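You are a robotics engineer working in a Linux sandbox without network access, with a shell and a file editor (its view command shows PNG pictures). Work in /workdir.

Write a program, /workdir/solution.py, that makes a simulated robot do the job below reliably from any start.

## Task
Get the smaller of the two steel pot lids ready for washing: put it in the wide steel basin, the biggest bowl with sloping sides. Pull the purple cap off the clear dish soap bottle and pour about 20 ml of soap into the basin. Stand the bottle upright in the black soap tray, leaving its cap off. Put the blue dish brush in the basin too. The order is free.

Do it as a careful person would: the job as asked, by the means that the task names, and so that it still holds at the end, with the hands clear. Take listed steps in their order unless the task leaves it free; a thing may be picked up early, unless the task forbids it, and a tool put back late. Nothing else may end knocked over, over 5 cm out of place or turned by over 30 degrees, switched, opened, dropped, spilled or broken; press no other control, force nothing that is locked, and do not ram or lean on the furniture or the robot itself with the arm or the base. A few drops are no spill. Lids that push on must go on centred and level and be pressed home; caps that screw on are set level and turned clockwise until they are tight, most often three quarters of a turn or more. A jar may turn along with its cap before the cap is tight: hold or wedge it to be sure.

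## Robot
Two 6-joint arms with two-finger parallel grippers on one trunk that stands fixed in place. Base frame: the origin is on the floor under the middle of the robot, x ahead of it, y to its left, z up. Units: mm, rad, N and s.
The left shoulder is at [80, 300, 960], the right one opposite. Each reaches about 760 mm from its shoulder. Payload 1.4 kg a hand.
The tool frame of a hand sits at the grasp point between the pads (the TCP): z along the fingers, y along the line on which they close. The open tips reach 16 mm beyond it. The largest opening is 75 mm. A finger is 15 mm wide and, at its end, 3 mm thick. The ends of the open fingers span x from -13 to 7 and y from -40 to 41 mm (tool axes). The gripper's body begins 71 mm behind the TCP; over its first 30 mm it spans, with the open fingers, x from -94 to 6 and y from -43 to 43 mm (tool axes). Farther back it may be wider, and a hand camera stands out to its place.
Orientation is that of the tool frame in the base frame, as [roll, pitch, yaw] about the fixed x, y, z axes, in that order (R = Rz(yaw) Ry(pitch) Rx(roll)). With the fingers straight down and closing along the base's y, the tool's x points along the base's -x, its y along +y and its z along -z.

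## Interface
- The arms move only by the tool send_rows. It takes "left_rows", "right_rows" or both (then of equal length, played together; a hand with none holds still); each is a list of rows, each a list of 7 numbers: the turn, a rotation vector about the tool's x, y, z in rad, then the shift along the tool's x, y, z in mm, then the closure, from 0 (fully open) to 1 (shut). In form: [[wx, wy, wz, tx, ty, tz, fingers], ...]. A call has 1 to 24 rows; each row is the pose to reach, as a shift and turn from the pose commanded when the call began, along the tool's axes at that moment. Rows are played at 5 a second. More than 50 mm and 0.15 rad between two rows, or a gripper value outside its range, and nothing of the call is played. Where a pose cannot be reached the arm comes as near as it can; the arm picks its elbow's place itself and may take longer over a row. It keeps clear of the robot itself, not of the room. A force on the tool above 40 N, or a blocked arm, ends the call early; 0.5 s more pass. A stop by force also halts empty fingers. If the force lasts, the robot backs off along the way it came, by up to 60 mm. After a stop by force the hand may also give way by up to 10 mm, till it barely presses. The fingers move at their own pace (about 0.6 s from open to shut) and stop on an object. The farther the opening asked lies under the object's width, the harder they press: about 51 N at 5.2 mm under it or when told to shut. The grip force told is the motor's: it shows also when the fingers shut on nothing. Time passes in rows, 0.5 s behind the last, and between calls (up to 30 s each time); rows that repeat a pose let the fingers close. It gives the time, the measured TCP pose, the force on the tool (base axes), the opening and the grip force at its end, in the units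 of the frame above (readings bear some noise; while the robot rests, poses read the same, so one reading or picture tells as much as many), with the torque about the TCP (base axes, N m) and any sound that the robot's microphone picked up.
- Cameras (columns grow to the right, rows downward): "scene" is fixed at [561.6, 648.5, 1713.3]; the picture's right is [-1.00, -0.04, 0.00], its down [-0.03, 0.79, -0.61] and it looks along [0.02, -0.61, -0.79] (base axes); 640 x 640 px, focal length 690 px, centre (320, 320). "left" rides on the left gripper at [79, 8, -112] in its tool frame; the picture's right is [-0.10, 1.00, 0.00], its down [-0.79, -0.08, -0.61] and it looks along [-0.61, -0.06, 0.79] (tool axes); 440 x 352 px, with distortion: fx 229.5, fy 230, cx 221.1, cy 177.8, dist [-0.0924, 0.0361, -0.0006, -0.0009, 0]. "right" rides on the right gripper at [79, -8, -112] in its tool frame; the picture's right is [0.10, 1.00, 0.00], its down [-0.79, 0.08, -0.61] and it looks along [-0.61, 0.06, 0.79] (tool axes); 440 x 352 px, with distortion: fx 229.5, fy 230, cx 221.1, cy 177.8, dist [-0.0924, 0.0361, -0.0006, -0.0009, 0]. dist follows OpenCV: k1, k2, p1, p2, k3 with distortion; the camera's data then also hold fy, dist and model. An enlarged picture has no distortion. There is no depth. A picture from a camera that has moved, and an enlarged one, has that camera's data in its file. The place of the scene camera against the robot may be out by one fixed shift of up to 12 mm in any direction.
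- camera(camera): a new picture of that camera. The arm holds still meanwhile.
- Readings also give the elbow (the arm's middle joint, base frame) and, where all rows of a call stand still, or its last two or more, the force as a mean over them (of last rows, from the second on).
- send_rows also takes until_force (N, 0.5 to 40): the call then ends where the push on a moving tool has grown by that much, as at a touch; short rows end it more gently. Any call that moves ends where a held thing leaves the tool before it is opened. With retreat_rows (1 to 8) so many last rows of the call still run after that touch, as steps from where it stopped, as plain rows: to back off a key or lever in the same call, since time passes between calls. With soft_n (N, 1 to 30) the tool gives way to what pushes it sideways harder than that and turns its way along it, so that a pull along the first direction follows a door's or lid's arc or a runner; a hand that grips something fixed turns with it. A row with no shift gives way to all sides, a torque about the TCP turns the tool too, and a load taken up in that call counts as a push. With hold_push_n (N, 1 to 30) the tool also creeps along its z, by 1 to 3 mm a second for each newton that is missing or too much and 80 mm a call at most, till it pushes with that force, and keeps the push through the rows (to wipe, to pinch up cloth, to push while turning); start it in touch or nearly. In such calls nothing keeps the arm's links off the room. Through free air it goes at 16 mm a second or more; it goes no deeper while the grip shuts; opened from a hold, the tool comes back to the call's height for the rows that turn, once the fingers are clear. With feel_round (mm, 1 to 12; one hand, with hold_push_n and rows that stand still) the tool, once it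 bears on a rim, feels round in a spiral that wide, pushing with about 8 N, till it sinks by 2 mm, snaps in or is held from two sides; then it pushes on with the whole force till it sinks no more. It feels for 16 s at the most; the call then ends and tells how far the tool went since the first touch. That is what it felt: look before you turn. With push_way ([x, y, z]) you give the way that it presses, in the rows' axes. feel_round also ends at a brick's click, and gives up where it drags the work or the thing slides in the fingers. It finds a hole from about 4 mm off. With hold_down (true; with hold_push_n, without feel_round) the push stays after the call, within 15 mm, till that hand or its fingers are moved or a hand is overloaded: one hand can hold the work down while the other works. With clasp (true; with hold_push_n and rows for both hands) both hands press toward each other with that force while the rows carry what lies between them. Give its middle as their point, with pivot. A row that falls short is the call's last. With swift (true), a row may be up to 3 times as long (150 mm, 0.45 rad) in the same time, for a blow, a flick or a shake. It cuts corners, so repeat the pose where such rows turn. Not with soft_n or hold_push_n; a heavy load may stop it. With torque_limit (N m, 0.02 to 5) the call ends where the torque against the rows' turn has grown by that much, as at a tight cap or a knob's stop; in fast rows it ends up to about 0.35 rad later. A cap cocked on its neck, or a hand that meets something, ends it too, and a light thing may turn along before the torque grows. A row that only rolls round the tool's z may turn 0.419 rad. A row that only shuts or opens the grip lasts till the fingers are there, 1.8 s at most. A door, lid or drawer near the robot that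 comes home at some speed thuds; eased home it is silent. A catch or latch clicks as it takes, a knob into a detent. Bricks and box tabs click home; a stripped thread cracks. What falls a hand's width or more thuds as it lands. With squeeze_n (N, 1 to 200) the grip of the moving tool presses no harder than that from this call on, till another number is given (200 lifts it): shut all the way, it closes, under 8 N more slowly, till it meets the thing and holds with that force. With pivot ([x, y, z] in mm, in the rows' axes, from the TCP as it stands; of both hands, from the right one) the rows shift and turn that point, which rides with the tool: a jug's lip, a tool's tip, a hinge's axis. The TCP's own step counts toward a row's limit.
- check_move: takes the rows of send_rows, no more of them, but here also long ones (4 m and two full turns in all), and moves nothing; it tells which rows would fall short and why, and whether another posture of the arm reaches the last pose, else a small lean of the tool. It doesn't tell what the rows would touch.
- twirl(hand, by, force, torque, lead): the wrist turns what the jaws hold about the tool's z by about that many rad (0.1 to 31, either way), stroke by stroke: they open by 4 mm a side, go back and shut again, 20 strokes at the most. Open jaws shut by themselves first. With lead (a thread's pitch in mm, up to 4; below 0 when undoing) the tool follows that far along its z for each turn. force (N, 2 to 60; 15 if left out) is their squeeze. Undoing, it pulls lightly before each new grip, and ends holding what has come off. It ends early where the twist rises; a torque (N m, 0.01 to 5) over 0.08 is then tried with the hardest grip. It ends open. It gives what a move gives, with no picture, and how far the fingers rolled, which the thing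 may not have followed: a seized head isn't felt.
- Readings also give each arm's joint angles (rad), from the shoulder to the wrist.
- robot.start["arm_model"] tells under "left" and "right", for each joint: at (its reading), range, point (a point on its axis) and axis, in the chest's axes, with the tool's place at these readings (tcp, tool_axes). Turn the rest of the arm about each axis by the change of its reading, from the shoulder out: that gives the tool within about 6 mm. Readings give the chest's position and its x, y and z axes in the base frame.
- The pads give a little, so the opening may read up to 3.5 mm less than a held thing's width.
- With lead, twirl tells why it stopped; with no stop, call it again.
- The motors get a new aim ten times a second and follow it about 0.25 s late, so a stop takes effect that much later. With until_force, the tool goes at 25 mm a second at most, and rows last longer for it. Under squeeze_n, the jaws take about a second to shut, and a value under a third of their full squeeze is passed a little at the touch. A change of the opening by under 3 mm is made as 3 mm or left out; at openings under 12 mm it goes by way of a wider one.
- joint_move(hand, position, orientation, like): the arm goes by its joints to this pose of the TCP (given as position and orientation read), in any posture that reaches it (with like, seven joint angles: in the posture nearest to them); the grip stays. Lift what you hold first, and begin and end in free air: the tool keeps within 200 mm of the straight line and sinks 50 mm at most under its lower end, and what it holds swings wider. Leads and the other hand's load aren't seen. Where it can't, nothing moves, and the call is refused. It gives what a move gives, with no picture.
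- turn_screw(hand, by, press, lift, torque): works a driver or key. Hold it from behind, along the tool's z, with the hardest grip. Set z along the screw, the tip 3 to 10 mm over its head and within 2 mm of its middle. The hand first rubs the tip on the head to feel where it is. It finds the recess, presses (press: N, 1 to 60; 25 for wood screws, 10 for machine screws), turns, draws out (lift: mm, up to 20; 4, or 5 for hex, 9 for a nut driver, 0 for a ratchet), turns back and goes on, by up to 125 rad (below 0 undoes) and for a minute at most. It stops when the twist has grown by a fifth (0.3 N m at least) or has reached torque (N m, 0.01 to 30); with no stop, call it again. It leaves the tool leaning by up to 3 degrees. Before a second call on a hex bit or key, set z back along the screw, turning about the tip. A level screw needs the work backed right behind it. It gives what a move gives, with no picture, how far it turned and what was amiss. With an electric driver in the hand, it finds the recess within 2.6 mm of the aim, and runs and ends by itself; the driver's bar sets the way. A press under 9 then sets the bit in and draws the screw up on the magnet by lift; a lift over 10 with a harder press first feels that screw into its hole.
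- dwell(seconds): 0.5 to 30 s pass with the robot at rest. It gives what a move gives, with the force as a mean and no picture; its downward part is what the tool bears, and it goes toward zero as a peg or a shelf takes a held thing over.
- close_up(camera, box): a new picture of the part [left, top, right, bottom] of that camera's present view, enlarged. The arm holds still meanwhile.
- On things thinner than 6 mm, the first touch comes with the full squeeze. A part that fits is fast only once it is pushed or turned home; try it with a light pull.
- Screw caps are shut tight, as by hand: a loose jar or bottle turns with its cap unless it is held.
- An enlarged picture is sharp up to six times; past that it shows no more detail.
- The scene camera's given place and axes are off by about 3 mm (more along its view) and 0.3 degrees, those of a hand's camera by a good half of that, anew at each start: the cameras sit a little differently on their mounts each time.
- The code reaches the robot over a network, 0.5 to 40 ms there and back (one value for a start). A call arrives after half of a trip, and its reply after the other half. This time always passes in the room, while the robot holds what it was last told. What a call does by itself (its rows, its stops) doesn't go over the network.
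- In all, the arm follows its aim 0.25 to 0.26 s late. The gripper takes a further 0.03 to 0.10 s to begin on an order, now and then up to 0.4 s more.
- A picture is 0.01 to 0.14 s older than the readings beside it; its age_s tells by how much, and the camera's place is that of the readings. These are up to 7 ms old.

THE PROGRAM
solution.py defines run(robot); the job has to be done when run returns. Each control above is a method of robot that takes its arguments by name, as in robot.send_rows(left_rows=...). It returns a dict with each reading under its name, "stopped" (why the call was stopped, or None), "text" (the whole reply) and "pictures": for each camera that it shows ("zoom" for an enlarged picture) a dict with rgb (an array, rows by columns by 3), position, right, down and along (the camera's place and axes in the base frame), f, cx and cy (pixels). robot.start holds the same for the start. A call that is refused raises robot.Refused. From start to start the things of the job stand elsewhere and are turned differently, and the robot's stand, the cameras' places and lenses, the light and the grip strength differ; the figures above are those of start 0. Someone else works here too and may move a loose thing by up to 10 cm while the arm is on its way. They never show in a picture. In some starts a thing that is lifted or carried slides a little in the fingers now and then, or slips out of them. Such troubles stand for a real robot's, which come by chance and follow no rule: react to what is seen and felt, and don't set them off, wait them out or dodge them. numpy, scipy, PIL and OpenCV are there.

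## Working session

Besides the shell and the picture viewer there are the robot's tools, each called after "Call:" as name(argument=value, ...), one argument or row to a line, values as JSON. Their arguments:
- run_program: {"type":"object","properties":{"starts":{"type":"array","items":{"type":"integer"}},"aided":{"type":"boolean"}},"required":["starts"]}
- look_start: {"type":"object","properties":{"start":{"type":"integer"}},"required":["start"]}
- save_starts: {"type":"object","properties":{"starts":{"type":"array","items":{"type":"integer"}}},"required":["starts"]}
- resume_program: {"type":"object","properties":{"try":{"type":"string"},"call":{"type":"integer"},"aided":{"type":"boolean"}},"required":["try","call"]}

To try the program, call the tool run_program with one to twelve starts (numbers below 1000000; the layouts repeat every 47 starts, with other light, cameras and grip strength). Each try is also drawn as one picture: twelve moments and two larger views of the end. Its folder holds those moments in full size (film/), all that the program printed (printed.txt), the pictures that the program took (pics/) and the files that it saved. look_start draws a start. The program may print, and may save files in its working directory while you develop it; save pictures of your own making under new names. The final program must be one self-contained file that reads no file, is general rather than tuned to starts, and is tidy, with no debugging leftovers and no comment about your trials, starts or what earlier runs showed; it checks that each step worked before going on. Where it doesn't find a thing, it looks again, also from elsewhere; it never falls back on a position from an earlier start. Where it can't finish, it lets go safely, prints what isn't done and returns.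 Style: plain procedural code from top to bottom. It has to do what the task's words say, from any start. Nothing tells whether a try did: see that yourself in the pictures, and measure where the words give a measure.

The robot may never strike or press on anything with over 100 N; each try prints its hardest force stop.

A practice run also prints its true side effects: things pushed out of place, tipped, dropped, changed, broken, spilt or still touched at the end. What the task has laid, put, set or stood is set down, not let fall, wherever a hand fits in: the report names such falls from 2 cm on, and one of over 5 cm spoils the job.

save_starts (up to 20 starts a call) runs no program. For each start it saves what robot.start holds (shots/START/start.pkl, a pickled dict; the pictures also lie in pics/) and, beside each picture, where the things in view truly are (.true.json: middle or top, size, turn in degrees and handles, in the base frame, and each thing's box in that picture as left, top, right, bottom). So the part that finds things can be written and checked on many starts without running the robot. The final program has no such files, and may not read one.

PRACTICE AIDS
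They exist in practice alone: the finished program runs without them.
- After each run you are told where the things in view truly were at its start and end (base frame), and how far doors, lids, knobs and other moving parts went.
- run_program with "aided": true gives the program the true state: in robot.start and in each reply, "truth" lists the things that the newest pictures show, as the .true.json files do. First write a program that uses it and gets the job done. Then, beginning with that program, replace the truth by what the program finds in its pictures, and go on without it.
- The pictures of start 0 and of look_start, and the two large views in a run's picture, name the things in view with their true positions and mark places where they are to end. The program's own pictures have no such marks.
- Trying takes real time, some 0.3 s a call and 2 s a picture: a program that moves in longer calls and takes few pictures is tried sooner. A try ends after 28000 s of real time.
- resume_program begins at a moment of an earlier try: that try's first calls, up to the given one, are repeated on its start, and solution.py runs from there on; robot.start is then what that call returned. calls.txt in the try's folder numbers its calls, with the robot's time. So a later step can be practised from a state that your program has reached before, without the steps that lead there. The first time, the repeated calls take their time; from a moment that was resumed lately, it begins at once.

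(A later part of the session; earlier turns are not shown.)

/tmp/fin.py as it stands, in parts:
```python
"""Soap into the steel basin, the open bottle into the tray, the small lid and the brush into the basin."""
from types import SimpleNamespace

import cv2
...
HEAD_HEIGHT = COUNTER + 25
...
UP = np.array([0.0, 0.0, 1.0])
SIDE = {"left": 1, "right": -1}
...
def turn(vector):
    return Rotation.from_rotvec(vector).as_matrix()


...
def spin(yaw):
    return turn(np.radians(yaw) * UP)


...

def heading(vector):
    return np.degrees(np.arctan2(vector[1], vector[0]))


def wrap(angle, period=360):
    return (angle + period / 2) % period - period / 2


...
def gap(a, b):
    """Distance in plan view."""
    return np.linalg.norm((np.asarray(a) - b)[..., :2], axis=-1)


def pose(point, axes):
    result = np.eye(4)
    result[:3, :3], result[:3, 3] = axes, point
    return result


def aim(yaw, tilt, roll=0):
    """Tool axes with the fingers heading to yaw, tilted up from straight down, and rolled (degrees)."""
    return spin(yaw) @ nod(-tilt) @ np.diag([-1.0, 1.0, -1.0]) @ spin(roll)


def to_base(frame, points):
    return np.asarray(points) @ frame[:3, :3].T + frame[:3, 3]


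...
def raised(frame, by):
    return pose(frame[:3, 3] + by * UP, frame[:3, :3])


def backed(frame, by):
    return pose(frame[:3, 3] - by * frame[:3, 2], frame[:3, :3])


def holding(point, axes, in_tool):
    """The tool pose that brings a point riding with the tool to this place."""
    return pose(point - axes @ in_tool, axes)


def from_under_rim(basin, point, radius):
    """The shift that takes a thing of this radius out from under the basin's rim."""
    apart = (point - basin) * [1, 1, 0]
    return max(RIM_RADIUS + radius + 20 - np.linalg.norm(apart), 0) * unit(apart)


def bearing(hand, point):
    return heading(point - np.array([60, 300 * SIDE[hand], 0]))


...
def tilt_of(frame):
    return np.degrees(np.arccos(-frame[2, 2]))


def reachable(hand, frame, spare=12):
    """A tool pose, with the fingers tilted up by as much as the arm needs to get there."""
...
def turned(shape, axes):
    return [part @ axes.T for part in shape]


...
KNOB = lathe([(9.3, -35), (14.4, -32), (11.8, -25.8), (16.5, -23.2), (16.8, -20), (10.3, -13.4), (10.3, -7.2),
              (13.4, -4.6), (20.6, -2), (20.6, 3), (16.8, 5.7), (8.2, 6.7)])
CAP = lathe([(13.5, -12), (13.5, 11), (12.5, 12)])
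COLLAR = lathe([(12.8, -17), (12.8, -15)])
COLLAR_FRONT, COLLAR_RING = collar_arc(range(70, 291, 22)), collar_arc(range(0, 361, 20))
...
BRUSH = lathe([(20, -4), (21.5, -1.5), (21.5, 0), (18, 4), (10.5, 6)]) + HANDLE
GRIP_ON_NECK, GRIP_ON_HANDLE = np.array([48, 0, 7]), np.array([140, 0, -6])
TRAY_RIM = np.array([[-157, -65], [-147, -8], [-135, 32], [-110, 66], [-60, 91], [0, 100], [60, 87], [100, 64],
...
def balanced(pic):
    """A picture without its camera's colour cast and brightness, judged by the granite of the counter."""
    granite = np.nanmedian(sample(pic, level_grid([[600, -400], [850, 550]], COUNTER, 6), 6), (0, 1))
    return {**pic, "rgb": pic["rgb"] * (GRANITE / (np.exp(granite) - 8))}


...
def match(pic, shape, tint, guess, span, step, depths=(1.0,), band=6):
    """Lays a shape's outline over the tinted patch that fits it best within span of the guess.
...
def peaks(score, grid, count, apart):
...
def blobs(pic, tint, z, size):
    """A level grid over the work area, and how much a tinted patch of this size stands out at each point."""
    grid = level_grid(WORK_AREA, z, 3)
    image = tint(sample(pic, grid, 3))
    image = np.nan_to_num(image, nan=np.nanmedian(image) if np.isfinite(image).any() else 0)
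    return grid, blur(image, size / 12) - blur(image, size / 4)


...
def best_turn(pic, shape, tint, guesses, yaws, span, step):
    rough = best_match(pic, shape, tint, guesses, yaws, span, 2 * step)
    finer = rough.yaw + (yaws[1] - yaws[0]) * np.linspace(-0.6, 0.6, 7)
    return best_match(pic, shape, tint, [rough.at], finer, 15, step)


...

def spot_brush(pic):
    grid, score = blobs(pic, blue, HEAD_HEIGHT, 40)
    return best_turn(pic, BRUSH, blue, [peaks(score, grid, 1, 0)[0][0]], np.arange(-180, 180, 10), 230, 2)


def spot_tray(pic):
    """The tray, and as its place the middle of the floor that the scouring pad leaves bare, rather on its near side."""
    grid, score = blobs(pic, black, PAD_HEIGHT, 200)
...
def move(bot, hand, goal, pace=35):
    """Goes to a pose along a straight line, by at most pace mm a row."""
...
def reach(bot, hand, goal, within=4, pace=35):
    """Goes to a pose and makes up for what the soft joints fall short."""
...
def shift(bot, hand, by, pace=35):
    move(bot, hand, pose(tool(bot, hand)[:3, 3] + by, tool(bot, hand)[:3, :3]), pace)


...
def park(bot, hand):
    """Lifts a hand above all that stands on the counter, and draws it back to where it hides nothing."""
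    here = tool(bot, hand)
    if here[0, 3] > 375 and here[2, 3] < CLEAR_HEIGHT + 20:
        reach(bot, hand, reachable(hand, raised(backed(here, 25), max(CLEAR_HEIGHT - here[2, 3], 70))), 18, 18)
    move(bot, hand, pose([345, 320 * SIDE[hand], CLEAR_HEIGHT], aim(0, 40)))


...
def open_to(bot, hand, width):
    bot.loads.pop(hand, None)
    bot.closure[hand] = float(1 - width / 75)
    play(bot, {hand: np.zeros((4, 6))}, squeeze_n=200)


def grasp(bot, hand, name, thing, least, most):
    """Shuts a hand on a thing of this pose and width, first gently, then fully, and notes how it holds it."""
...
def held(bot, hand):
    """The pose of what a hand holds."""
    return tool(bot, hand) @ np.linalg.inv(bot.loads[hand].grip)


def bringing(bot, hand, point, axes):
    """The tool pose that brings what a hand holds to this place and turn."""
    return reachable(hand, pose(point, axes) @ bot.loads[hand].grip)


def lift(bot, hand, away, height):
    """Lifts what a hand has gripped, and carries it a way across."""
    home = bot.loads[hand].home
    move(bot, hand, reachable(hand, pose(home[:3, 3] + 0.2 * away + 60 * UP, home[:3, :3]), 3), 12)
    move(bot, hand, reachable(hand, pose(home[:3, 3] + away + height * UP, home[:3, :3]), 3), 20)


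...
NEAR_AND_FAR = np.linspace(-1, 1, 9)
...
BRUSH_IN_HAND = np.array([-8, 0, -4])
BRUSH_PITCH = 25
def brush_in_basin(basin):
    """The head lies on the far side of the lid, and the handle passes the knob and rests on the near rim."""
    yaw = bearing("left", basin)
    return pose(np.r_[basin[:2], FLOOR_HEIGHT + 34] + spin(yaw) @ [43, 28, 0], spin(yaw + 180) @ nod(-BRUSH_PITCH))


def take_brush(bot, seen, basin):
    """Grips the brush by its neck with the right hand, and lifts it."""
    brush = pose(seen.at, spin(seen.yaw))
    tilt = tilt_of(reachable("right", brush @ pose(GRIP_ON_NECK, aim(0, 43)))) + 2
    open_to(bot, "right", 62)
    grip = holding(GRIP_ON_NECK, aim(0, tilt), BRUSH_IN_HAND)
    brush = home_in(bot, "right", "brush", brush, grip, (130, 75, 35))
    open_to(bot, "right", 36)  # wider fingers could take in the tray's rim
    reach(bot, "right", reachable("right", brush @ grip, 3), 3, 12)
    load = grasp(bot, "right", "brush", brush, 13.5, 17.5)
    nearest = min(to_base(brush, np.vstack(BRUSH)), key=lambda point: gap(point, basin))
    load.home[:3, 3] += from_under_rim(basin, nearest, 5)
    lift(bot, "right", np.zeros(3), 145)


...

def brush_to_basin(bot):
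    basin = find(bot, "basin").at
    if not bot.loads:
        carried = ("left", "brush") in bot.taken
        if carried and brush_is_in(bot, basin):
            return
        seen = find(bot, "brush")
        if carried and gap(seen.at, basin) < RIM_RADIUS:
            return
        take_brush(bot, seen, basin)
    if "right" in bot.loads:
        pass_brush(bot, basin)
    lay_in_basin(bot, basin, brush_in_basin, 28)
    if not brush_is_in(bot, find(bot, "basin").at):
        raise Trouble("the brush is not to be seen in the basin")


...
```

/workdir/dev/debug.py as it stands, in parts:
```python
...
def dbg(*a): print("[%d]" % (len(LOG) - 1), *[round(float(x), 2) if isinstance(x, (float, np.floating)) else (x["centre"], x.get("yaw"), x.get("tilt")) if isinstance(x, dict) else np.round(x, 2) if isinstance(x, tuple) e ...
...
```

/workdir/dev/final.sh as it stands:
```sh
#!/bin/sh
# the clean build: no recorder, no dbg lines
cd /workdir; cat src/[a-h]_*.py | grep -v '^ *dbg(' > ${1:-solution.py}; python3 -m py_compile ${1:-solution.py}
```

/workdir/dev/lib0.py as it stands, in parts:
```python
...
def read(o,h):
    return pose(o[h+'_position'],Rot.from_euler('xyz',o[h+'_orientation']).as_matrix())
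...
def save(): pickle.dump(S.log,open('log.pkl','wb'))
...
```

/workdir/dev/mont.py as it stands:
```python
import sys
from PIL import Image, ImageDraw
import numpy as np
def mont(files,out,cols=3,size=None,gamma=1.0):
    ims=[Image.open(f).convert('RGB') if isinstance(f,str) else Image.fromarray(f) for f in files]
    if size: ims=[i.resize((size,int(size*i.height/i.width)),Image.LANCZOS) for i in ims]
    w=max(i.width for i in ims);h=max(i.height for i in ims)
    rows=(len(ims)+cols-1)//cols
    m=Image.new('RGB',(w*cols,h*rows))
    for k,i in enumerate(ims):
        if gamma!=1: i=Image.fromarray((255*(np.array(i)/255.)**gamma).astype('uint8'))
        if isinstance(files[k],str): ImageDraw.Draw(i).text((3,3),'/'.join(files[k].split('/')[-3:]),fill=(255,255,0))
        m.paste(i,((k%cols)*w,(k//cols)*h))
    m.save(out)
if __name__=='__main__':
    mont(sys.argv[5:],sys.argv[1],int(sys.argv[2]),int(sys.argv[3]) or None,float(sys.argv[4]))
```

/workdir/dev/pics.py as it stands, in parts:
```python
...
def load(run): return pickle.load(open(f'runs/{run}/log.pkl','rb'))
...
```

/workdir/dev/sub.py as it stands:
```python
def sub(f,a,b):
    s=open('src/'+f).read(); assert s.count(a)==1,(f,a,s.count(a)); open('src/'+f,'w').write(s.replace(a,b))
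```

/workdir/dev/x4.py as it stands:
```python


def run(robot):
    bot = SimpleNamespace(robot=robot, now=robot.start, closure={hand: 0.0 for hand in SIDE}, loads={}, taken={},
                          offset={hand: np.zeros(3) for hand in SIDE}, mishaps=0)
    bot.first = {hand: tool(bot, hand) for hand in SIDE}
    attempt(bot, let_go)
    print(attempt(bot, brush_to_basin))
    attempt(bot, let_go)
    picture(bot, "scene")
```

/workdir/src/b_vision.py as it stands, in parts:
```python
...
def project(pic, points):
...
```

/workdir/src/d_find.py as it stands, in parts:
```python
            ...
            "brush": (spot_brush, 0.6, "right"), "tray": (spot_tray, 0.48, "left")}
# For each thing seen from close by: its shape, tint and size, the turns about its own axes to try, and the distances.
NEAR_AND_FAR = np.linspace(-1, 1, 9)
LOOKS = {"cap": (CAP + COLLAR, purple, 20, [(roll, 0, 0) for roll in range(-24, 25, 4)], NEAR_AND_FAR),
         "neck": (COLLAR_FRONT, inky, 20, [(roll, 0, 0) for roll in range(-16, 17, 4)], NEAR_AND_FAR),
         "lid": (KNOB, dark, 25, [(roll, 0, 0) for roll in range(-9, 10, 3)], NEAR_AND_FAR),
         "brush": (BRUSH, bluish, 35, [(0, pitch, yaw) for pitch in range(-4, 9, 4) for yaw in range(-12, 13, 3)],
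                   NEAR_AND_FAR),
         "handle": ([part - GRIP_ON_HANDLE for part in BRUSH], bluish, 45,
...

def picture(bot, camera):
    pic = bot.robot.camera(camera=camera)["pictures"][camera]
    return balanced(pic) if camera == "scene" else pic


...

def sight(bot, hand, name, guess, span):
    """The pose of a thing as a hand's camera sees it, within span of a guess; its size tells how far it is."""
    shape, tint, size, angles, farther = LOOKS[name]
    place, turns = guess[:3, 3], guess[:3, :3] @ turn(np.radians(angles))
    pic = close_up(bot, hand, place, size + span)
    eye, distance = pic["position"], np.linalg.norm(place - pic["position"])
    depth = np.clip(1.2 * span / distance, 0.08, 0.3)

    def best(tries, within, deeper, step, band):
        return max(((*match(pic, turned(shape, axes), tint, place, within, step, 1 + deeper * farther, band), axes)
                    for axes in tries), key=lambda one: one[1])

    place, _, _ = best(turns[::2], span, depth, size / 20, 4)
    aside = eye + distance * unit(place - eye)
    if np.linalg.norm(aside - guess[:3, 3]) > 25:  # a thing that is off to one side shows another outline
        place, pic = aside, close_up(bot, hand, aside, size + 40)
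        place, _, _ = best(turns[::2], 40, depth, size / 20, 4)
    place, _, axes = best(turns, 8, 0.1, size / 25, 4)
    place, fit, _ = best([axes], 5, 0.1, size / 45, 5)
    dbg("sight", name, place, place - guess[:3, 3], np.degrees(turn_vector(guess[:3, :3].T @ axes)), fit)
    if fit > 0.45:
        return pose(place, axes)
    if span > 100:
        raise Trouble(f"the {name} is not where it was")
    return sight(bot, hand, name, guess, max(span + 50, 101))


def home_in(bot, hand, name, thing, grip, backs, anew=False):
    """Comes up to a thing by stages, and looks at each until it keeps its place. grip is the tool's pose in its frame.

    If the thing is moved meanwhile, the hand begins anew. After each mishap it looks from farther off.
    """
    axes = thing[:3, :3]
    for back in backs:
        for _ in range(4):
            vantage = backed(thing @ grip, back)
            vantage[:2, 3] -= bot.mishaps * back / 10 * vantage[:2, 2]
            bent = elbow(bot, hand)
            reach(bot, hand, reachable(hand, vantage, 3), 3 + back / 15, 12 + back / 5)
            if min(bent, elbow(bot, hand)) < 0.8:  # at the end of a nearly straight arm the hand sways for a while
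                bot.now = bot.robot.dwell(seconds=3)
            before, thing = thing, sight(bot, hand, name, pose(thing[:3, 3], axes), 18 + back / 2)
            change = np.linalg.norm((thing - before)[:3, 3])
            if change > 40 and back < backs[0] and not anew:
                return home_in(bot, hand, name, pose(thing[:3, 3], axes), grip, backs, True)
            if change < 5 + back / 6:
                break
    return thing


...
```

```bash
cd /workdir && python3 -c "
from PIL import Image
d='runs/072_start173/pics/'
ims=[Image.open(d+n).convert('RGB') for n in ['177_scene.png','198_scene.png','252_scene.png']]
z=[Image.open(d+n).convert('RGB') for n in ['186_zoom.png','201_zoom.png','202_zoom.png']]
W=Image.new('RGB',(1500,1000))
import json,numpy as np,sys
exec(open('src/a_head.py').read());exec(open('src/b_vision.py').read())
j=json.load(open(d+'177_scene.json'));print(j)
p={k:np.array(v) if isinstance(v,list) else v for k,v in j.items()}
c=project(p,np.array([640,-60,870.]))
for i,im in enumerate(ims): W.paste(im.crop((int(c[0]-90),int(c[1]-90),int(c[0]+90),int(c[1]+90))).resize((500,500),Image.LANCZOS),(500*i,0))
for i,im in enumerate(z): W.paste(im.resize((500,400)),(500*i,500))
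W.save('view/a.png')
"
```

```text
{'position': [389.2, 811.8, 1727.7], 'right': [-0.9321, -0.3622, 0.0], 'down': [-0.2666, 0.6861, -0.6769], 'along': [0.2452, -0.631, -0.736], 'f': 795.3, 'cx': 320.0, 'cy': 320.0, 'age_s': 0.093}
```

View /workdir/view/a.png

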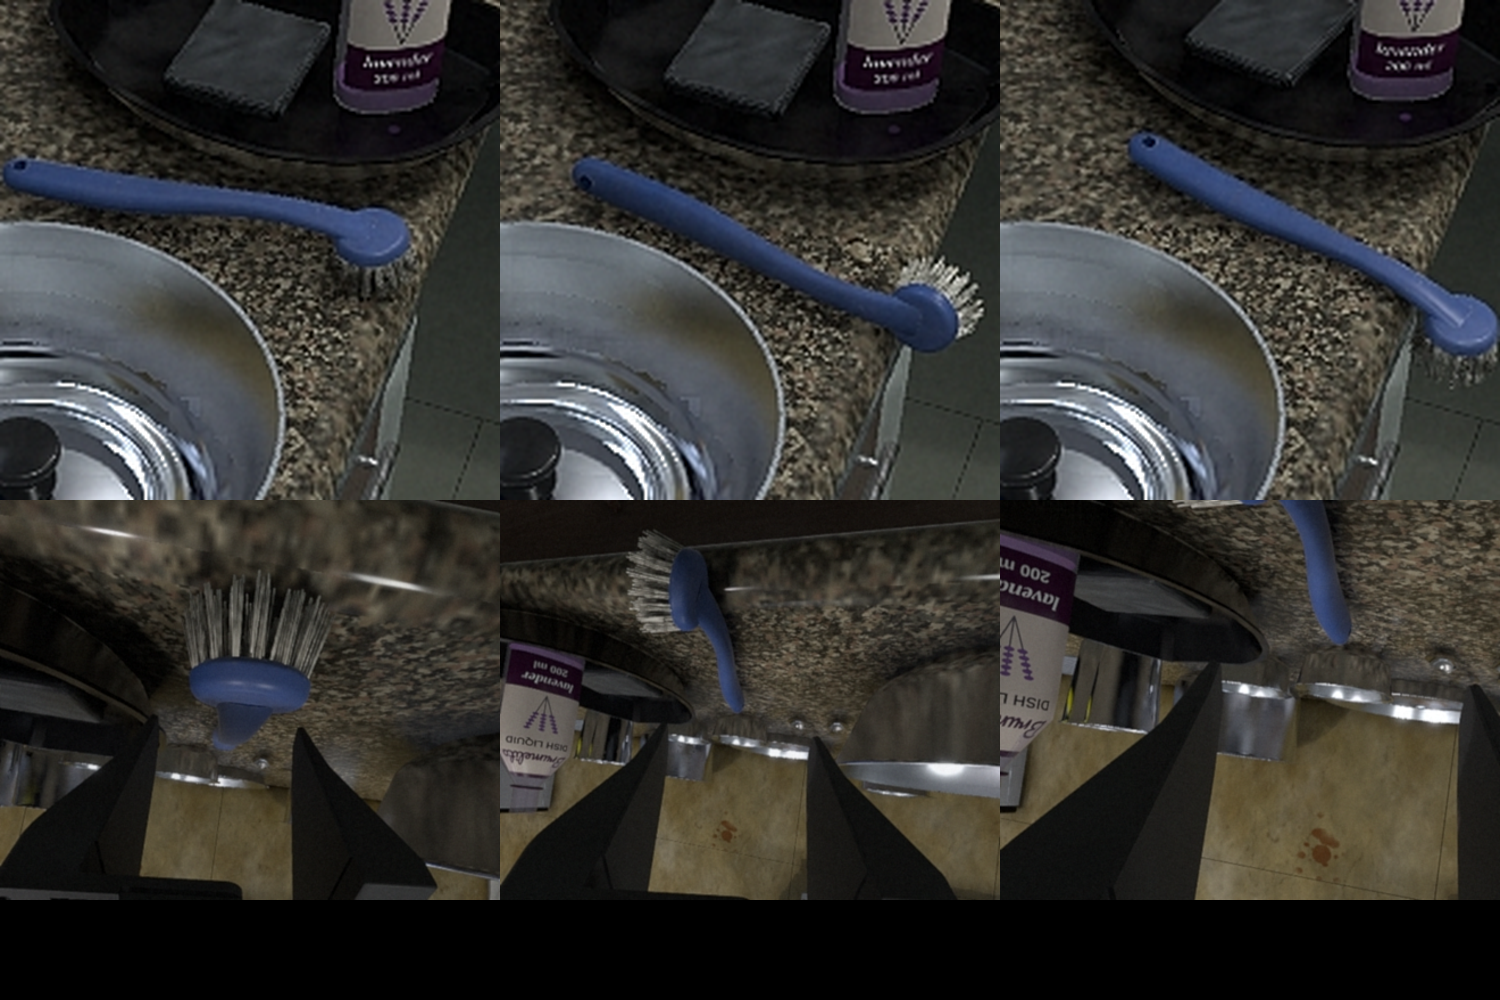

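```bash
cd /workdir && cat dev/pics.py | head -50; cat dev/br1.py | head -40; grep -h "sight brush" runs/0[67]*/dbg.txt | awk '{print $NF}' | sort -n | awk '{a[NR]=$1} END{for(i=1;i<=40;i++) printf "%s ",a[i]; print "n",NR, "med",a[int(NR/2)]}'; grep -h "sight handle" runs/0[67]*/dbg.txt | awk '{print $NF}' | sort -n | awk '{a[NR]=$1} END{for(i=1;i<=20;i++) printf "%s ",a[i]; print "n",NR, "med",a[int(NR/2)]}'; grep -H "sight brush" runs/0[67]*/dbg.txt | awk '$NF<0.68' | cut -c1-150 | grep -v start173
```

```text
import pickle,sys,glob
sys.path.insert(0,'dev')
from mont import mont
def load(run): return pickle.load(open(f'runs/{run}/log.pkl','rb'))
def pics(L):
    out=[]
    for e in L[1:]:
        for k,p in e.get('pictures',{}).items():
            p=dict(p);p['e']=e;p['cam']=e['_kw'].get('camera');p['zoom']=k=='zoom';out.append(p)
    return out
import sys,glob,re,pickle
import numpy as np
exec(open('/tmp/fin.py').read())
O=[]
for d in sorted(glob.glob('runs/06[0159]_*')+glob.glob('runs/070_*')):
    L=pickle.load(open(d+'/log.pkl','rb')); yaw=0;k=0
    for l in open(d+'/dbg.txt'):
        v=[float(x) for x in re.findall(r'-?\d+\.?\d*',l)]
        if 'find brush' in l or 'survey brush' in l: yaw=v[4];k=0
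        if 'grasp brush' in l and k: print(v[1],end=' ');k=0
        if 'sight brush' in l:
            n=int(v[0]); g=np.array(v[1:4])-v[4:7]; e=L[n]
            T={t['name']:t for m in L[:n+1] for t in m.get('truth',[])}['dish brush']
            head=np.array(T['centre'])+spin(T['yaw'])@[104,0,5]
            O.append(dict(d=d[5:],n=n,k=k,pic=e['pictures']['zoom'],g=g,yaw=yaw,head=head,tyaw=wrap(T['yaw']+180),tilt=T.get('tilt'),est=np.array(v[1:4]),fit=v[-1],tcp=np.array(e['right_position'])));k+=1
pickle.dump(O,open('/tmp/brush.pkl','wb')); print(len(O))
np.set_printoptions(suppress=True,precision=1,linewidth=200)
for k in range(3):
    E=np.array([[np.linalg.norm(o['est']-o['pic']['position'])-np.linalg.norm(o['head']-o['pic']['position']),*(o['est']-o['head']),100*o['fit']] for o in O if o['k']==k and gap(o['g'],o['head'])<35])
    print(k,len(E),np.percentile(E,[0,10,50,90,100],axis=0).T)
0.22 0.23 0.23 0.29 0.35 0.35 0.36 0.37 0.37 0.38 0.38 0.38 0.39 0.39 0.4 0.4 0.4 0.42 0.42 0.42 0.44 0.45 0.45 0.47 0.5 0.51 0.52 0.53 0.54 0.58 0.6 0.6 0.61 0.62 0.63 0.63 0.63 0.63 0.63 0.64 n 297 med 0.83
0.39 0.39 0.45 0.45 0.45 0.48 0.48 0.49 0.54 0.57 0.61 0.62 0.63 0.66 0.67 0.68 0.68 0.68 0.69 0.69 n 154 med 0.77
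runs/060_start122/dbg.txt:[227] sight brush [ 580.8 -132.5  887.2] [-16.   -1.6  12. ] [0. 0. 3.] 0.65
runs/060_start122/dbg.txt:[230] sight brush [ 589.5 -128.5  881. ] [ 8.7  4.  -6.2] [ 0.  0. -3.] 0.64
runs/060_start122/dbg.txt:[233] sight brush [ 582.  -129.7  885.6] [-7.6 -1.2  4.7] [0. 0. 0.] 0.63
runs/060_start123/dbg.txt:[182] sight brush [ 549.9 -179.5  865.3] [ 28.4  -3.1 -19.7] [0. 0. 3.] 0.67
runs/060_start123/dbg.txt:[188] sight brush [ 529.4 -185.1  885.2] [-0.1 -0.2  1.9] [0. 0. 3.] 0.63
runs/061_start130/dbg.txt:[172] sight brush [ 581.6 -137.6  869.4] [12.4 -1.1  1.4] [ 0.  0. -6.] 0.65
runs/061_start130/dbg.txt:[174] sight brush [ 580.  -135.4  877.1] [-1.6  2.2  7.7] [0. 0. 0.] 0.58
runs/061_start136/dbg.txt:[171] sight brush [ 601.5 -177.8  871.5] [ 29.4  -2.9 -13.5] [ 0.  0. -3.] 0.66
runs/065_start143/dbg.txt:[203] sight brush [ 583.  -136.2  881.7] [ 1.3 -1.6  2.7] [0. 0. 3.] 0.63
runs/065_start144/dbg.txt:[197] sight brush [ 631.3 -131.3  876. ] [ 8.4 -3.3 -9. ] [ 0.  0. -3.] 0.64
runs/065_start144/dbg.txt:[203] sight brush [ 631.5 -133.8  883.3] [-4.3  0.4  5.2] [ 0.  0. -6.] 0.64
runs/065_start149/dbg.txt:[176] sight brush [ 584.6 -136.5  882.8] [-0.3 -1.2  3.5] [ 0.  0. -3.] 0.62
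runs/069_start152/dbg.txt:[181] sight brush [ 580.2 -179.2  882.7] [-2.4  3.3  2.9] [ 0.  0. -3.] 0.66
runs/069_start157/dbg.txt:[184] sight brush [ 594.  -123.3  873.4] [ 28.5  11.3 -11.6] [ 0.  0. -6.] 0.64
runs/069_start157/dbg.txt:[190] sight brush [694.9 -73.6 864.8] [98.7 55.4 -8.7] [0. 0. 9.] 0.45
runs/069_start157/dbg.txt:[191] sight brush [635.4 -28.8 880.6] [ 39.2 100.2   7.1] [ 0.  0. -6.] 0.44
runs/069_start158/dbg.txt:[187] sight brush [ 586.8 -179.1  876.9] [22.6  9.3 -8.1] [0. 0. 0.] 0.65
runs/069_start158/dbg.txt:[189] sight brush [ 587.  -184.1  881.1] [ 0.2 -5.   4.2] [0. 0. 0.] 0.64
runs/069_start158/dbg.txt:[191] sight brush [ 592.1 -180.5  880.1] [ 5.1  3.6 -1. ] [ 0.  0. -3.] 0.6
runs/070_start157/dbg.txt:[168] sight brush [ 590.1 -122.6  875.6] [24.6 12.  -9.4] [ 0.  0. -6.] 0.67
runs/070_start164/dbg.txt:[212] sight brush [664.3 -76.5 856.6] [ 77.8  99.1 -21.3] [ 0.  0. -6.] 0.66
runs/070_start164/dbg.txt:[216] sight brush [ 710.7 -167.4  831.4] [ 46.3 -90.9 -25.2] [ 0.  0. -3.] 0.42
runs/070_start164/dbg.txt:[217] sight brush [ 680.5 -168.9  850.2] [ 16.2 -92.4  -6.4] [ 0.  0. 12.] 0.51
runs/070_start164/dbg.txt:[221] sight brush [ 739.1 -207.9  847.2] [ 58.5 -39.1  -3. ] [ 0.  0. -9.] 0.42
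runs/070_start164/dbg.txt:[222] sight brush [ 744.3 -208.6  846. ] [ 63.8 -39.8  -4.2] [ 0.  0. -9.] 0.45
runs/070_start164/dbg.txt:[226] sight brush [ 746.9 -263.8  861.5] [  2.6 -55.1  15.5] [0. 0. 3.] 0.29
runs/070_start164/dbg.txt:[227] sight brush [ 842.8 -332.7  958.7] [  98.5 -124.1  112.7] [  0.   0. -12.] 0.23
runs/070_start164/dbg.txt:[241] sight brush [ 627.3 -212.   884.7] [-8.1 -0.4  5.7] [0. 0. 0.] 0.65
runs/070_start164/dbg.txt:[275] sight brush [ 725.4 -184.5  846.7] [112.6  -1.5 -38.3] [ 0.  0. -3.] 0.35
runs/070_start164/dbg.txt:[276] sight brush [ 732.9 -184.7  844. ] [120.1  -1.7 -41. ] [ 0.  0. -3.] 0.38
runs/070_start164/dbg.txt:[284] sight brush [ 746.9 -184.7  839.5] [134.1  -1.6 -45.5] [ 0.  0. -3.] 0.37
runs/070_start164/dbg.txt:[285] sight brush [ 740.7 -187.   826.9] [127.9  -4.  -58.1] [0. 0. 0.] 0.39
runs/070_start164/dbg.txt:[293] sight brush [ 751.1 -185.2  838.9] [138.4  -2.1 -46.1] [ 0.  0. -3.] 0.38
runs/070_start164/dbg.txt:[294] sight brush [ 744.1 -186.3  823.7] [131.4  -3.2 -61.3] [0. 0. 0.] 0.42
runs/070_start164/dbg.txt:[302] sight brush [ 755.6 -184.8  838.2] [142.9  -1.7 -46.8] [ 0.  0. -3.] 0.36
runs/070_start164/dbg.txt:[303] sight brush [ 756.  -185.6  839. ] [143.4  -2.6 -46. ] [ 0.  0. -3.] 0.35
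runs/070_start169/dbg.txt:[184] sight brush [ 592.2 -133.2  876.4] [-8.1 -1.5  5.4] [ 0.  0. -3.] 0.67
runs/070_start169/dbg.txt:[186] sight brush [ 580.  -134.6  885.8] [-12.3  -1.4   9.4] [0. 0. 0.] 0.63
runs/070_start169/dbg.txt:[189] sight brush [ 591.2 -130.7  878.5] [11.3  3.9 -7.3] [ 0.  0. -3.] 0.64
runs/070_start169/dbg.txt:[192] sight brush [ 578.9 -131.8  885.4] [-12.4  -1.1   6.9] [ 0.  0. -3.] 0.63
runs/070_start169/dbg.txt:[195] sight brush [ 588.  -130.7  880.5] [ 9.2  1.1 -5. ] [ 0.  0. -3.] 0.65
runs/070_start170/dbg.txt:[183] sight brush [ 541.5 -181.9  871.7] [11.5  0.7 -4.7] [ 0.  0. -3.] 0.67
runs/070_start170/dbg.txt:[185] sight brush [ 528.1 -187.8  883.9] [-13.5  -5.9  12.2] [0. 0. 0.] 0.61
runs/070_start170/dbg.txt:[188] sight brush [ 535.  -184.4  879.2] [ 6.9  3.4 -4.7] [ 0.  0. -3.] 0.6
```

```bash
cd /workdir && cat > dev/side1.py <<'E'
import sys,glob,re,pickle,time
import numpy as np
exec(open('/tmp/fin.py').read())
def bank(roll): return turn([np.radians(roll), 0, 0])
def fits(pic,rolls=(0,-85,85,180)):
    grid, score = blobs(pic, blue, HEAD_HEIGHT, 40)
    g=peaks(score, grid, 1, 0)[0][0]
    return [best_turn(pic, turned(BRUSH,bank(r)), blue, [g], np.arange(-180, 180, 10), 230, 2) for r in rolls]
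np.set_printoptions(suppress=True,precision=0,linewidth=200)
if sys.argv[1]=='runs':
  for d,n in (('072_start173',173),('070_start164',272),('070_start164',281)):
    L=pickle.load(open(f'runs/{d}/log.pkl','rb'))
    while 'scene' not in L[n].get('pictures',{}): n+=1
    T={t['name']:t for m in L[:n+1] for t in m.get('truth',[])}['dish brush']
    t=time.time();F=fits(balanced(L[n]['pictures']['scene']))
    print(d,n,{k:v for k,v in T.items() if k!='box'},time.time()-t);print([(f.at,round(f.yaw),round(f.fit,2)) for f in F])
else:
  for d in sorted(glob.glob('shots/*'))[int(sys.argv[1])::int(sys.argv[2])]:
    s=pickle.load(open(d+'/start.pkl','rb'))
    F=fits(balanced(s['pictures']['scene']))
    print(d[6:],*['%.2f'%f.fit for f in F],'|%.2f'%(F[0].fit-max(f.fit for f in F[1:])),end='; ',flush=True)
E
sh dev/final.sh /tmp/fin.py; python3 dev/side1.py runs; (python3 dev/side1.py 0 4 > /tmp/s0 & python3 dev/side1.py 1 4 > /tmp/s1; wait); cat /tmp/s0 /tmp/s1
```

```text
072_start173 173 {'name': 'dish brush', 'centre': [629.0, -65.0, 872.0], 'size': [250.0, 50.0, 39.0], 'yaw': 176.0, 'tilt': 82, 'foot_top_z': [838.0, 905.0], 'handles': [[693.0, -75.0, 873.0]]} 4.202510356903076
[(array([554., -14., 885.]), -22, 0.77), (array([533., -31., 885.]), -8, 0.93), (array([733., -83., 885.]), 160, 0.69), (array([534., -32., 885.]), -8, 0.91)]
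070_start164 272 {'name': 'dish brush', 'centre': [710.0, -189.0, 876.0], 'size': [250.0, 50.0, 39.0], 'yaw': 164.0, 'tilt': 100, 'foot_top_z': [840.0, 911.0], 'handles': [[775.0, -201.0, 874.0]]} 3.3501298427581787
[(array([ 613., -183.,  885.]), -4, 0.68), (array([ 612., -182.,  885.]), -4, 0.69), (array([ 610., -167.,  885.]), -16, 0.76), (array([ 609., -167.,  885.]), -16, 0.73)]
070_start164 281 {'name': 'dish brush', 'centre': [710.0, -189.0, 876.0], 'size': [250.0, 50.0, 39.0], 'yaw': 164.0, 'tilt': 100, 'foot_top_z': [840.0, 911.0], 'handles': [[775.0, -201.0, 874.0]]} 3.4580373764038086
[(array([ 613., -183.,  885.]), -4, 0.68), (array([ 612., -182.,  885.]), -4, 0.69), (array([ 610., -167.,  885.]), -16, 0.76), (array([ 609., -167.,  885.]), -16, 0.73)]
0 0.77 0.60 0.75 0.60 |0.01; 11 0.95 0.92 0.68 0.77 |0.03; 15 0.95 0.91 0.69 0.79 |0.03; 19 0.95 0.93 0.68 0.74 |0.02; 201 0.94 0.93 0.71 0.73 |0.02; 205 0.91 0.87 0.74 0.75 |0.04; 209 0.64 0.48 0.58 0.46 |0.06; 212 0.77 0.62 0.78 0.60 |-0.01; 216 0.75 0.53 0.70 0.54 |0.05; 22 0.75 0.58 0.74 0.59 |0.00; 223 0.76 0.61 0.76 0.58 |0.01; 227 0.68 0.66 0.64 0.63 |0.02; 230 0.94 0.92 0.69 0.71 |0.03; 234 0.74 0.56 0.67 0.62 |0.06; 238 0.95 0.92 0.69 0.71 |0.03; 27 0.76 0.52 0.73 0.55 |0.04; 30 0.94 0.93 0.69 0.75 |0.01; 34 0.67 0.54 0.61 0.57 |0.06; 38 0.77 0.57 0.75 0.58 |0.03; 41 0.79 0.75 0.79 0.72 |0.01; 45 0.96 0.92 0.69 0.77 |0.04; 49 0.78 0.55 0.73 0.56 |0.05; 8 0.79 0.74 0.74 0.77 |0.02; 1 0.74 0.51 0.66 0.59 |0.08; 12 0.80 0.60 0.72 0.54 |0.08; 16 0.94 0.91 0.70 0.71 |0.03; 2 0.76 0.58 0.75 0.54 |0.02; 202 0.78 0.52 0.74 0.56 |0.04; 206 0.74 0.57 0.70 0.62 |0.04; 21 0.71 0.65 0.65 0.70 |0.01; 213 0.75 0.59 0.72 0.60 |0.02; 217 0.78 0.59 0.74 0.58 |0.04; 220 0.76 0.52 0.73 0.57 |0.03; 224 0.95 0.93 0.70 0.73 |0.01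; 228 0.78 0.61 0.77 0.61 |0.01; 231 0.76 0.59 0.77 0.59 |-0.01; 235 0.78 0.54 0.73 0.56 |0.05; 24 0.78 0.75 0.77 0.70 |0.00; 28 0.78 0.55 0.74 0.56 |0.04; 31 0.78 0.60 0.76 0.54 |0.02; 35 0.79 0.71 0.75 0.73 |0.04; 39 0.76 0.61 0.75 0.60 |0.01; 42 0.76 0.57 0.72 0.55 |0.04; 46 0.95 0.93 0.69 0.72 |0.02; 5 0.77 0.53 0.71 0.57 |0.06; 9 0.76 0.60 0.75 0.59 |0.02; 
```

```bash
cd /workdir && cat > dev/side2.py <<'E'
import sys,glob,re,pickle,time
import numpy as np
exec(open('/tmp/fin.py').read())
np.set_printoptions(suppress=True,precision=0,linewidth=200)
O=[]
for d in sorted(glob.glob('runs/069_*')+glob.glob('runs/07[02]_*')):
    L=None; yaw=0;k=0
    for l in open(d+'/dbg.txt'):
        v=[float(x) for x in re.findall(r'-?\d+\.?\d*',l)]
        if 'find brush' in l or 'survey brush' in l: yaw=v[4];k=0;at=np.array(v[1:4]);n0=int(v[0])
        if 'sight brush' in l and k==0:
            L=L or pickle.load(open(d+'/log.pkl','rb'));k=1
            n=n0
            while 'zoom' not in L[n].get('pictures',{}): n+=1
            T={t['name']:t for m in L[:n+1] for t in m.get('truth',[])}['dish brush']
            O.append(dict(d=d[5:],n=n,pic=L[n]['pictures']['zoom'],g=at,yaw=yaw,T=T))
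for o in O[int(sys.argv[1])::2]:
    t=time.time();out=[]
    for roll in (0,-88,88):
        dist=np.linalg.norm(o['g']-o['pic']['position'])
        R=[(*match(o['pic'],turned(BRUSH,Rotation.from_euler('xyz',[roll,0,o['yaw']+y],degrees=True).as_matrix()),bluish,o['g'],83,35/20,1+0.3*NEAR_AND_FAR,4),y) for y in range(-18,19,6)]
        b=max(R,key=lambda r:r[1]);out.append('%.2f/%d'%(b[1],b[2]))
    print(o['d'],o['n'],'t%s'%o['T'].get('tilt'),'dy%.0f'%wrap(o['T']['yaw']+180-o['yaw']),*out,'%.1fs'%(time.time()-t),flush=True)
E
(python3 dev/side2.py 0 > /tmp/s0 & python3 dev/side2.py 1 > /tmp/s1; wait); cat /tmp/s0 /tmp/s1 | sort
```

```text
069_start137 210 t0 dy-2 0.85/0 0.55/6 0.56/0 0.9s
069_start145 209 t0 dy-2 0.85/-12 0.56/6 0.52/-6 0.9s
069_start146 196 t0 dy2 0.87/0 0.54/12 0.56/-18 0.8s
069_start147 331 t0 dy2 0.87/6 0.53/18 0.54/-6 0.9s
069_start150 216 t0 dy-4 0.91/-6 0.57/6 0.55/-18 0.8s
069_start151 182 t0 dy0 0.86/6 0.55/18 0.56/-18 0.9s
069_start152 177 t0 dy2 0.89/0 0.56/12 0.56/-18 0.8s
069_start155 191 t0 dy-4 0.87/-6 0.59/6 0.56/-18 0.8s
069_start157 184 t0 dy-2 0.85/-12 0.58/0 0.52/-6 0.8s
069_start158 187 t0 dy-2 0.86/-6 0.58/12 0.57/-18 0.8s
069_start159 179 t0 dy2 0.90/0 0.58/12 0.59/-18 0.8s
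069_start160 175 t0 dy-2 0.82/-12 0.56/0 0.52/-6 1.0s
070_start150 205 t0 dy-3 0.83/0 0.55/12 0.56/0 0.8s
070_start157 168 t0 dy-2 0.85/-12 0.60/0 0.53/-6 0.7s
070_start161 226 t0 dy-2 0.87/-6 0.57/6 0.55/-18 0.8s
070_start162 163 t0 dy-2 0.92/-6 0.58/6 0.55/-18 0.9s
070_start163 232 t0 dy-2 0.85/-12 0.61/-12 0.51/-12 0.8s
070_start164 210 t0 dy2 0.91/6 0.58/18 0.58/-6 0.8s
070_start164 236 t0 dy2 0.88/6 0.66/12 0.64/-6 0.8s
070_start164 275 t100 dy-12 0.65/0 0.69/-6 0.90/-12 0.8s
070_start164 284 t100 dy-12 0.64/0 0.68/-6 0.90/-12 0.8s
070_start164 293 t100 dy-12 0.63/0 0.68/-6 0.89/-12 0.6s
070_start164 302 t100 dy-12 0.63/0 0.68/-6 0.90/-12 0.8s
070_start165 170 t0 dy2 0.86/0 0.53/12 0.55/-18 0.7s
070_start166 221 t0 dy-2 0.91/0 0.57/12 0.57/-12 0.8s
070_start167 165 t0 dy2 0.89/0 0.55/12 0.57/-18 0.7s
070_start168 180 t0 dy-2 0.89/-12 0.62/-12 0.54/-12 0.8s
070_start169 180 t0 dy-2 0.93/0 0.62/12 0.61/-12 0.7s
070_start170 181 t0 dy-4 0.87/-6 0.62/6 0.58/-18 0.8s
072_start164 221 t0 dy2 0.89/6 0.59/18 0.57/-6 0.9s
072_start171 215 t0 dy-2 0.84/0 0.57/6 0.54/-6 0.8s
072_start172 201 t0 dy-2 0.94/-6 0.62/6 0.63/-18 0.8s
072_start173 157 t0 dy-2 0.92/-6 0.61/6 0.59/-18 0.8s
072_start173 176 t82 dy18 0.60/6 0.79/18 0.78/6 0.8s
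072_start173 189 t82 dy18 0.60/6 0.78/18 0.78/6 0.8s
072_start173 208 t82 dy18 0.59/6 0.79/18 0.78/6 0.6s
072_start173 225 t13 dy9 0.80/6 0.67/12 0.72/6 0.8s
072_start173 245 t14 dy10 0.78/6 0.66/12 0.70/6 0.8s
072_start174 173 t0 dy-2 0.94/-6 0.62/6 0.60/-18 0.8s
072_start175 179 t0 dy-2 0.86/-6 0.58/6 0.53/-6 0.8s
072_start176 158 t0 dy2 0.87/0 0.55/12 0.56/0 0.8s
072_start177 183 t0 dy2 0.89/6 0.55/18 0.57/-6 0.9s
072_start178 212 t0 dy-2 0.87/-12 0.60/0 0.52/-12 0.8s
072_start178 234 t0 dy-1 0.86/-6 0.56/0 0.50/-18 0.8s
072_start179 190 t0 dy-4 0.85/-6 0.56/0 0.53/0 0.8s
072_start180 217 t0 dy-2 0.90/-6 0.57/6 0.54/-18 0.8s
072_start181 196 t0 dy2 0.92/0 0.58/12 0.59/-18 0.8s
```

```bash
cd /workdir && cat dev/sub.py && grep -n 'home_in(\|sight(\|LOOKS\|grip_bottle(' src/*.py | cut -c1-140 && python3 - <<'E'
import sys;sys.path.insert(0,'dev')
from sub import sub
sub('a_head.py','from types import SimpleNamespace\n','from collections import namedtuple\nfrom types import SimpleNamespace\n')
sub('a_head.py','''def heading(vector):''','''def bank(roll):
    return turn([np.radians(roll), 0, 0])


def heading(vector):''')
sub('a_head.py','''GRIP_ON_NECK, GRIP_ON_HANDLE =''','''BRUSH_ROLLS = (0, -88, 88)  # on its bristles, and on either side
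GRIP_ON_NECK, GRIP_ON_HANDLE =''')
sub('b_vision.py','''def spot_brush(pic):
    grid, score = blobs(pic, blue, HEAD_HEIGHT, 40)
    return best_turn(pic, BRUSH, blue, [peaks(score, grid, 1, 0)[0][0]], np.arange(-180, 180, 10), 230, 2)
''','''def spot_brush(pic):
    """The brush on its bristles or, if that fits clearly better, on a side."""
    grid, score = blobs(pic, blue, HEAD_HEIGHT, 40)
    guesses, yaws = [peaks(score, grid, 1, 0)[0][0]], np.arange(-180, 180, 10)
    tries = [best_turn(pic, turned(BRUSH, bank(roll)), blue, guesses, yaws, 230, 2) for roll in BRUSH_ROLLS]
    return max(tries, key=lambda found: found.fit + 0.04 * (found is tries[0]))
''')
s=open('src/d_find.py').read()
a=s.index('# For each thing seen from close by');b=s.index('\n\ndef picture(')
s=s[:a]+'''# A thing seen from close by: its shape, tint and size, the turns (roll, pitch, yaw) and the distances to try,
# and the least fit that counts.
Look = namedtuple("Look", "name shape tint size angles farther least", defaults=(np.linspace(-1, 1, 9), 0.45))
CAP_LOOK = Look("cap", CAP + COLLAR, purple, 20, [(roll, 0, 0) for roll in range(-24, 25, 4)])
NECK_LOOK = Look("bottle's neck", COLLAR_FRONT, inky, 20, [(roll, 0, 0) for roll in range(-16, 17, 4)])
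LID_LOOK = Look("lid", KNOB, dark, 25, [(roll, 0, 0) for roll in range(-9, 10, 3)])
BRUSH_LOOK = Look("brush", BRUSH, bluish, 35,
                  [(0, pitch, yaw) for pitch in range(-4, 9, 4) for yaw in range(-12, 13, 3)], least=0.55)
ROLL_LOOK = BRUSH_LOOK._replace(angles=[(roll, 0, yaw) for roll in BRUSH_ROLLS for yaw in range(-18, 19, 3)])
HANDLE_LOOK = Look("brush's handle", [part - GRIP_ON_HANDLE for part in BRUSH], bluish, 45,
                   [(0, pitch, yaw) for pitch in range(-8, 9, 4) for yaw in range(-9, 10, 3)],
                   np.array([-0.12, 0, 0.12]))
'''+s[b:]
open('src/d_find.py','w').write(s)
sub('d_find.py','def sight(bot, hand, name, guess, span):','def sight(bot, hand, look, guess, span):')
sub('d_find.py','''    shape, tint, size, angles, farther = LOOKS[name]
    place, turns = guess[:3, 3], guess[:3, :3] @ turn(np.radians(angles))
''','''    name, shape, tint, size, angles, farther, least = look
    place, turns = guess[:3, 3], guess[:3, :3] @ Rotation.from_euler("xyz", angles, degrees=True).as_matrix()
''')
sub('d_find.py','''    if fit > 0.45:
        return pose(place, axes)''','''    if fit > least:
        return pose(place, axes)''')
sub('d_find.py','return sight(bot, hand, name, guess,','return sight(bot, hand, look, guess,')
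sub('d_find.py','def home_in(bot, hand, name, thing','def home_in(bot, hand, look, thing')
sub('d_find.py','sight(bot, hand, name, pose(thing','sight(bot, hand, look, pose(thing')
sub('d_find.py','return home_in(bot, hand, name, pose','return home_in(bot, hand, look, pose')
import re
for f in ('e_bottle.py','f_lid.py'):
    s=open('src/'+f).read()
    s=re.sub(r'((?:home_in|sight)\(bot, "\w+", |grip_bottle\(bot, )"(\w+)"',lambda m:m[1]+m[2].upper()+'_LOOK',s)
    open('src/'+f,'w').write(s)
s=open('src/g_brush.py').read()
a=s.index('def take_brush');b=s.index('def brush_to_basin')
s=s[:a]+'''def as_it_lies(bot, look):
    """A look at the brush with its roll in the shape, so that its pose stays level and it is gripped from above."""
    return look._replace(shape=turned(look.shape, bank(bot.brush_roll)))


def take_brush(bot, seen, basin):
    """Grips the brush by its neck with the right hand, and lifts it."""
    brush = pose(seen.at, spin(seen.yaw))
    fingers = aim(0, tilt_of(reachable("right", brush @ pose(GRIP_ON_NECK, aim(0, 43)))) + 2)
    open_to(bot, "right", 62)
    reach(bot, "right", reachable("right", backed(brush @ pose(GRIP_ON_NECK, fingers), 135), 3), 12)
    rolled = sight(bot, "right", ROLL_LOOK, brush, 83)
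    bot.brush_roll = round(heading(rolled[2, 2:0:-1]))
    on_side = bot.brush_roll != 0  # then its neck lies lower, and is thinner between the fingers
    grip = holding(bank(bot.brush_roll) @ GRIP_ON_NECK + 9 * on_side * UP, fingers, BRUSH_IN_HAND)
    brush = home_in(bot, "right", as_it_lies(bot, BRUSH_LOOK), pose(rolled[:3, 3], brush[:3, :3]), grip, (130, 75, 35))
    open_to(bot, "right", 36)  # wider fingers could take in the tray's rim
    reach(bot, "right", reachable("right", brush @ grip, 3), 3, 12)
    load = grasp(bot, "right", "brush", brush, *((7, 16) if on_side else (13.5, 17.5)))
    nearest = min(to_base(brush, np.vstack(BRUSH)), key=lambda point: gap(point, basin))
    load.home[:3, 3] += from_under_rim(basin, nearest, 5)
    lift(bot, "right", np.zeros(3), 145)


def pass_brush(bot, basin):
    """The left hand takes the brush over by its handle, so that the head points away from it."""
    over_rim = to_base(raised(brush_in_basin(basin), 28), GRIP_ON_HANDLE)
    tilt = tilt_of(reachable("left", pose(over_rim, aim(bearing("left", basin), 35)))) + BRUSH_PITCH
    grip = holding(np.zeros(3), aim(180, min(tilt, 64)), BRUSH_IN_HAND)
    for place, yaw in (([470, -140, 1015], 45), ([430, -105, 995], 85), ([430, -105, 945], 90)):
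        move(bot, "right", bringing(bot, "right", place, spin(yaw)), 25)
    open_to(bot, "left", 65)
    along = pose(bank(bot.brush_roll) @ GRIP_ON_HANDLE, np.eye(3))
    handle = home_in(bot, "left", as_it_lies(bot, HANDLE_LOOK), held(bot, "right") @ along, raised(grip, 15), (110, 65))
    move(bot, "left", backed(handle @ grip, 30), 15)
    reach(bot, "left", handle @ grip, 3, 12)
    load = grasp(bot, "left", "brush", handle @ np.linalg.inv(along), 11 if bot.brush_roll else 19, 28)
    load.home = brush_in_basin(basin) @ load.grip
    open_to(bot, "right", 70)
    park(bot, "right")
    shift(bot, "left", 65 * UP, 20)


def brush_is_in(bot, basin):
    """Whether the scene camera shows the brush leaning in the basin."""
    pic, laid = picture(bot, "scene"), brush_in_basin(basin)
    return any(match(pic, turned(BRUSH, spin(yaw) @ laid[:3, :3] @ bank(roll)), blue, laid[:3, 3], 50, 2)[1] > 0.6
               for roll in BRUSH_ROLLS for yaw in range(-40, 41, 5))


'''+s[b:]
open('src/g_brush.py','w').write(s)
sub('h_run.py','for hand in SIDE},\n                          soap=','for hand in SIDE}, brush_roll=0,\n                          soap=')
E
grep -n '_LOOK' src/[ef]*.py | cut -c1-150; sed -i 's/mishaps=0)/mishaps=0, brush_roll=0)/' dev/x4.py; sh dev/final.sh /tmp/fin.py; awk 'length>120' /tmp/fin.py; sh dev/mk.sh dev/x4.py; grep -n "brush\|TROUBLE" runs/070_start164/dbg.txt | sed -n 14,24p | cut -c1-170; sed -n 266,273p runs/070_start164/calls.txt
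```

```text
def sub(f,a,b):
    s=open('src/'+f).read(); assert s.count(a)==1,(f,a,s.count(a)); open('src/'+f,'w').write(s.replace(a,b))
src/d_find.py:10:LOOKS = {"cap": (CAP + COLLAR, purple, 20, [(roll, 0, 0) for roll in range(-24, 25, 4)], NEAR_AND_FAR),
src/d_find.py:60:def sight(bot, hand, name, guess, span):
src/d_find.py:62:    shape, tint, size, angles, farther = LOOKS[name]
src/d_find.py:84:    return sight(bot, hand, name, guess, max(span + 50, 101))
src/d_find.py:87:def home_in(bot, hand, name, thing, grip, backs, anew=False):
src/d_find.py:101:            before, thing = thing, sight(bot, hand, name, pose(thing[:3, 3], axes), 18 + back / 2)
src/d_find.py:104:                return home_in(bot, hand, name, pose(thing[:3, 3], axes), grip, backs, True)
src/e_bottle.py:31:def grip_bottle(bot, look, bottle):
src/e_bottle.py:33:    bottle = home_in(bot, "right", look, bottle, HAND_ON_BOTTLE, (85, 40))
src/e_bottle.py:45:    bottle = home_in(bot, "right", "cap", pose(bottle[:3, 3], spin(5)), grip, (85, 40))
src/e_bottle.py:57:    bottle = home_in(bot, "right", "cap", bottle, pose([-79, 0, -56], aim(0, 45)), (100,))
src/e_bottle.py:62:    load = grip_bottle(bot, "cap", pose(bottle[:3, 3], spin(np.clip(yaw, -22, 40))))
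src/e_bottle.py:77:        grip_bottle(bot, "neck", last.home @ np.linalg.inv(last.grip))
src/e_bottle.py:127:    cap = home_in(bot, "left", "cap", pose(held(bot, "right")[:3, 3], spin(-80)), HAND_ON_CAP, (100, 40))
src/e_bottle.py:252:    if gap(sight(bot, "right", "neck", bottle, 35)[:3, 3], bottle[:3, 3]) > 40:
src/f_lid.py:26:    knob = home_in(bot, "left", "lid", knob, raised(tips, 30), (50, 15))
src/f_lid.py:58:        knob = home_in(bot, "left", "lid", facing(seen.at, basin), lookout, (160,))
src/f_lid.py:68:    before, knob = knob, home_in(bot, "left", "lid", knob, grip, (110, 70))
src/f_lid.py:71:    knob = home_in(bot, "left", "lid", knob, grip, (30, 0))
src/g_brush.py:21:    brush = home_in(bot, "right", "brush", brush, grip, (130, 75, 35))
src/g_brush.py:39:    handle = home_in(bot, "left", "handle", handle, raised(grip, 15), (110, 65))
86:[241] sight brush [ 627.3 -212.   884.7] [-8.1 -0.4  5.7] [0. 0. 0.] 0.65
88:[247] grasp brush 27.7
89:[248] TROUBLE brush_to_basin the brush has slipped
91:[266] down brush ([728.0, -208.0, 876.0], 164.0, 100)
93:[272] find brush [ 612.8 -183.   885. ] -4.0 0.68
94:[275] sight brush [ 725.4 -184.5  846.7] [112.6  -1.5 -38.3] [ 0.  0. -3.] 0.35
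95:[276] sight brush [ 732.9 -184.7  844. ] [120.1  -1.7 -41. ] [ 0.  0. -3.] 0.38
96:[276] TROUBLE brush_to_basin the brush is not where it was
98:[281] find brush [ 612.8 -183.   885. ] -4.0 0.68
99:[284] sight brush [ 746.9 -184.7  839.5] [134.1  -1.6 -45.5] [ 0.  0. -3.] 0.37
100:[285] sight brush [ 740.7 -187.   826.9] [127.9  -4.  -58.1] [0. 0. 0.] 0.39
266 424.6 s camera
267 426.2 s send_rows
268 428.8 s send_rows
269 430.0 s send_rows
270 432.5 s send_rows
271 432.6 s camera
272 433.0 s camera
273 436.0 s send_rowsTraceback (most recent call last):
  File "<stdin>", line 9, in <module>
  File "/workdir/dev/sub.py", line 2, in sub
    s=open('src/'+f).read(); assert s.count(a)==1,(f,a,s.count(a)); open('src/'+f,'w').write(s.replace(a,b))
                                    ^^^^^^^^^^^^^
AssertionError: ('a_head.py', 'GRIP_ON_NECK, GRIP_ON_HANDLE =', 0)
```

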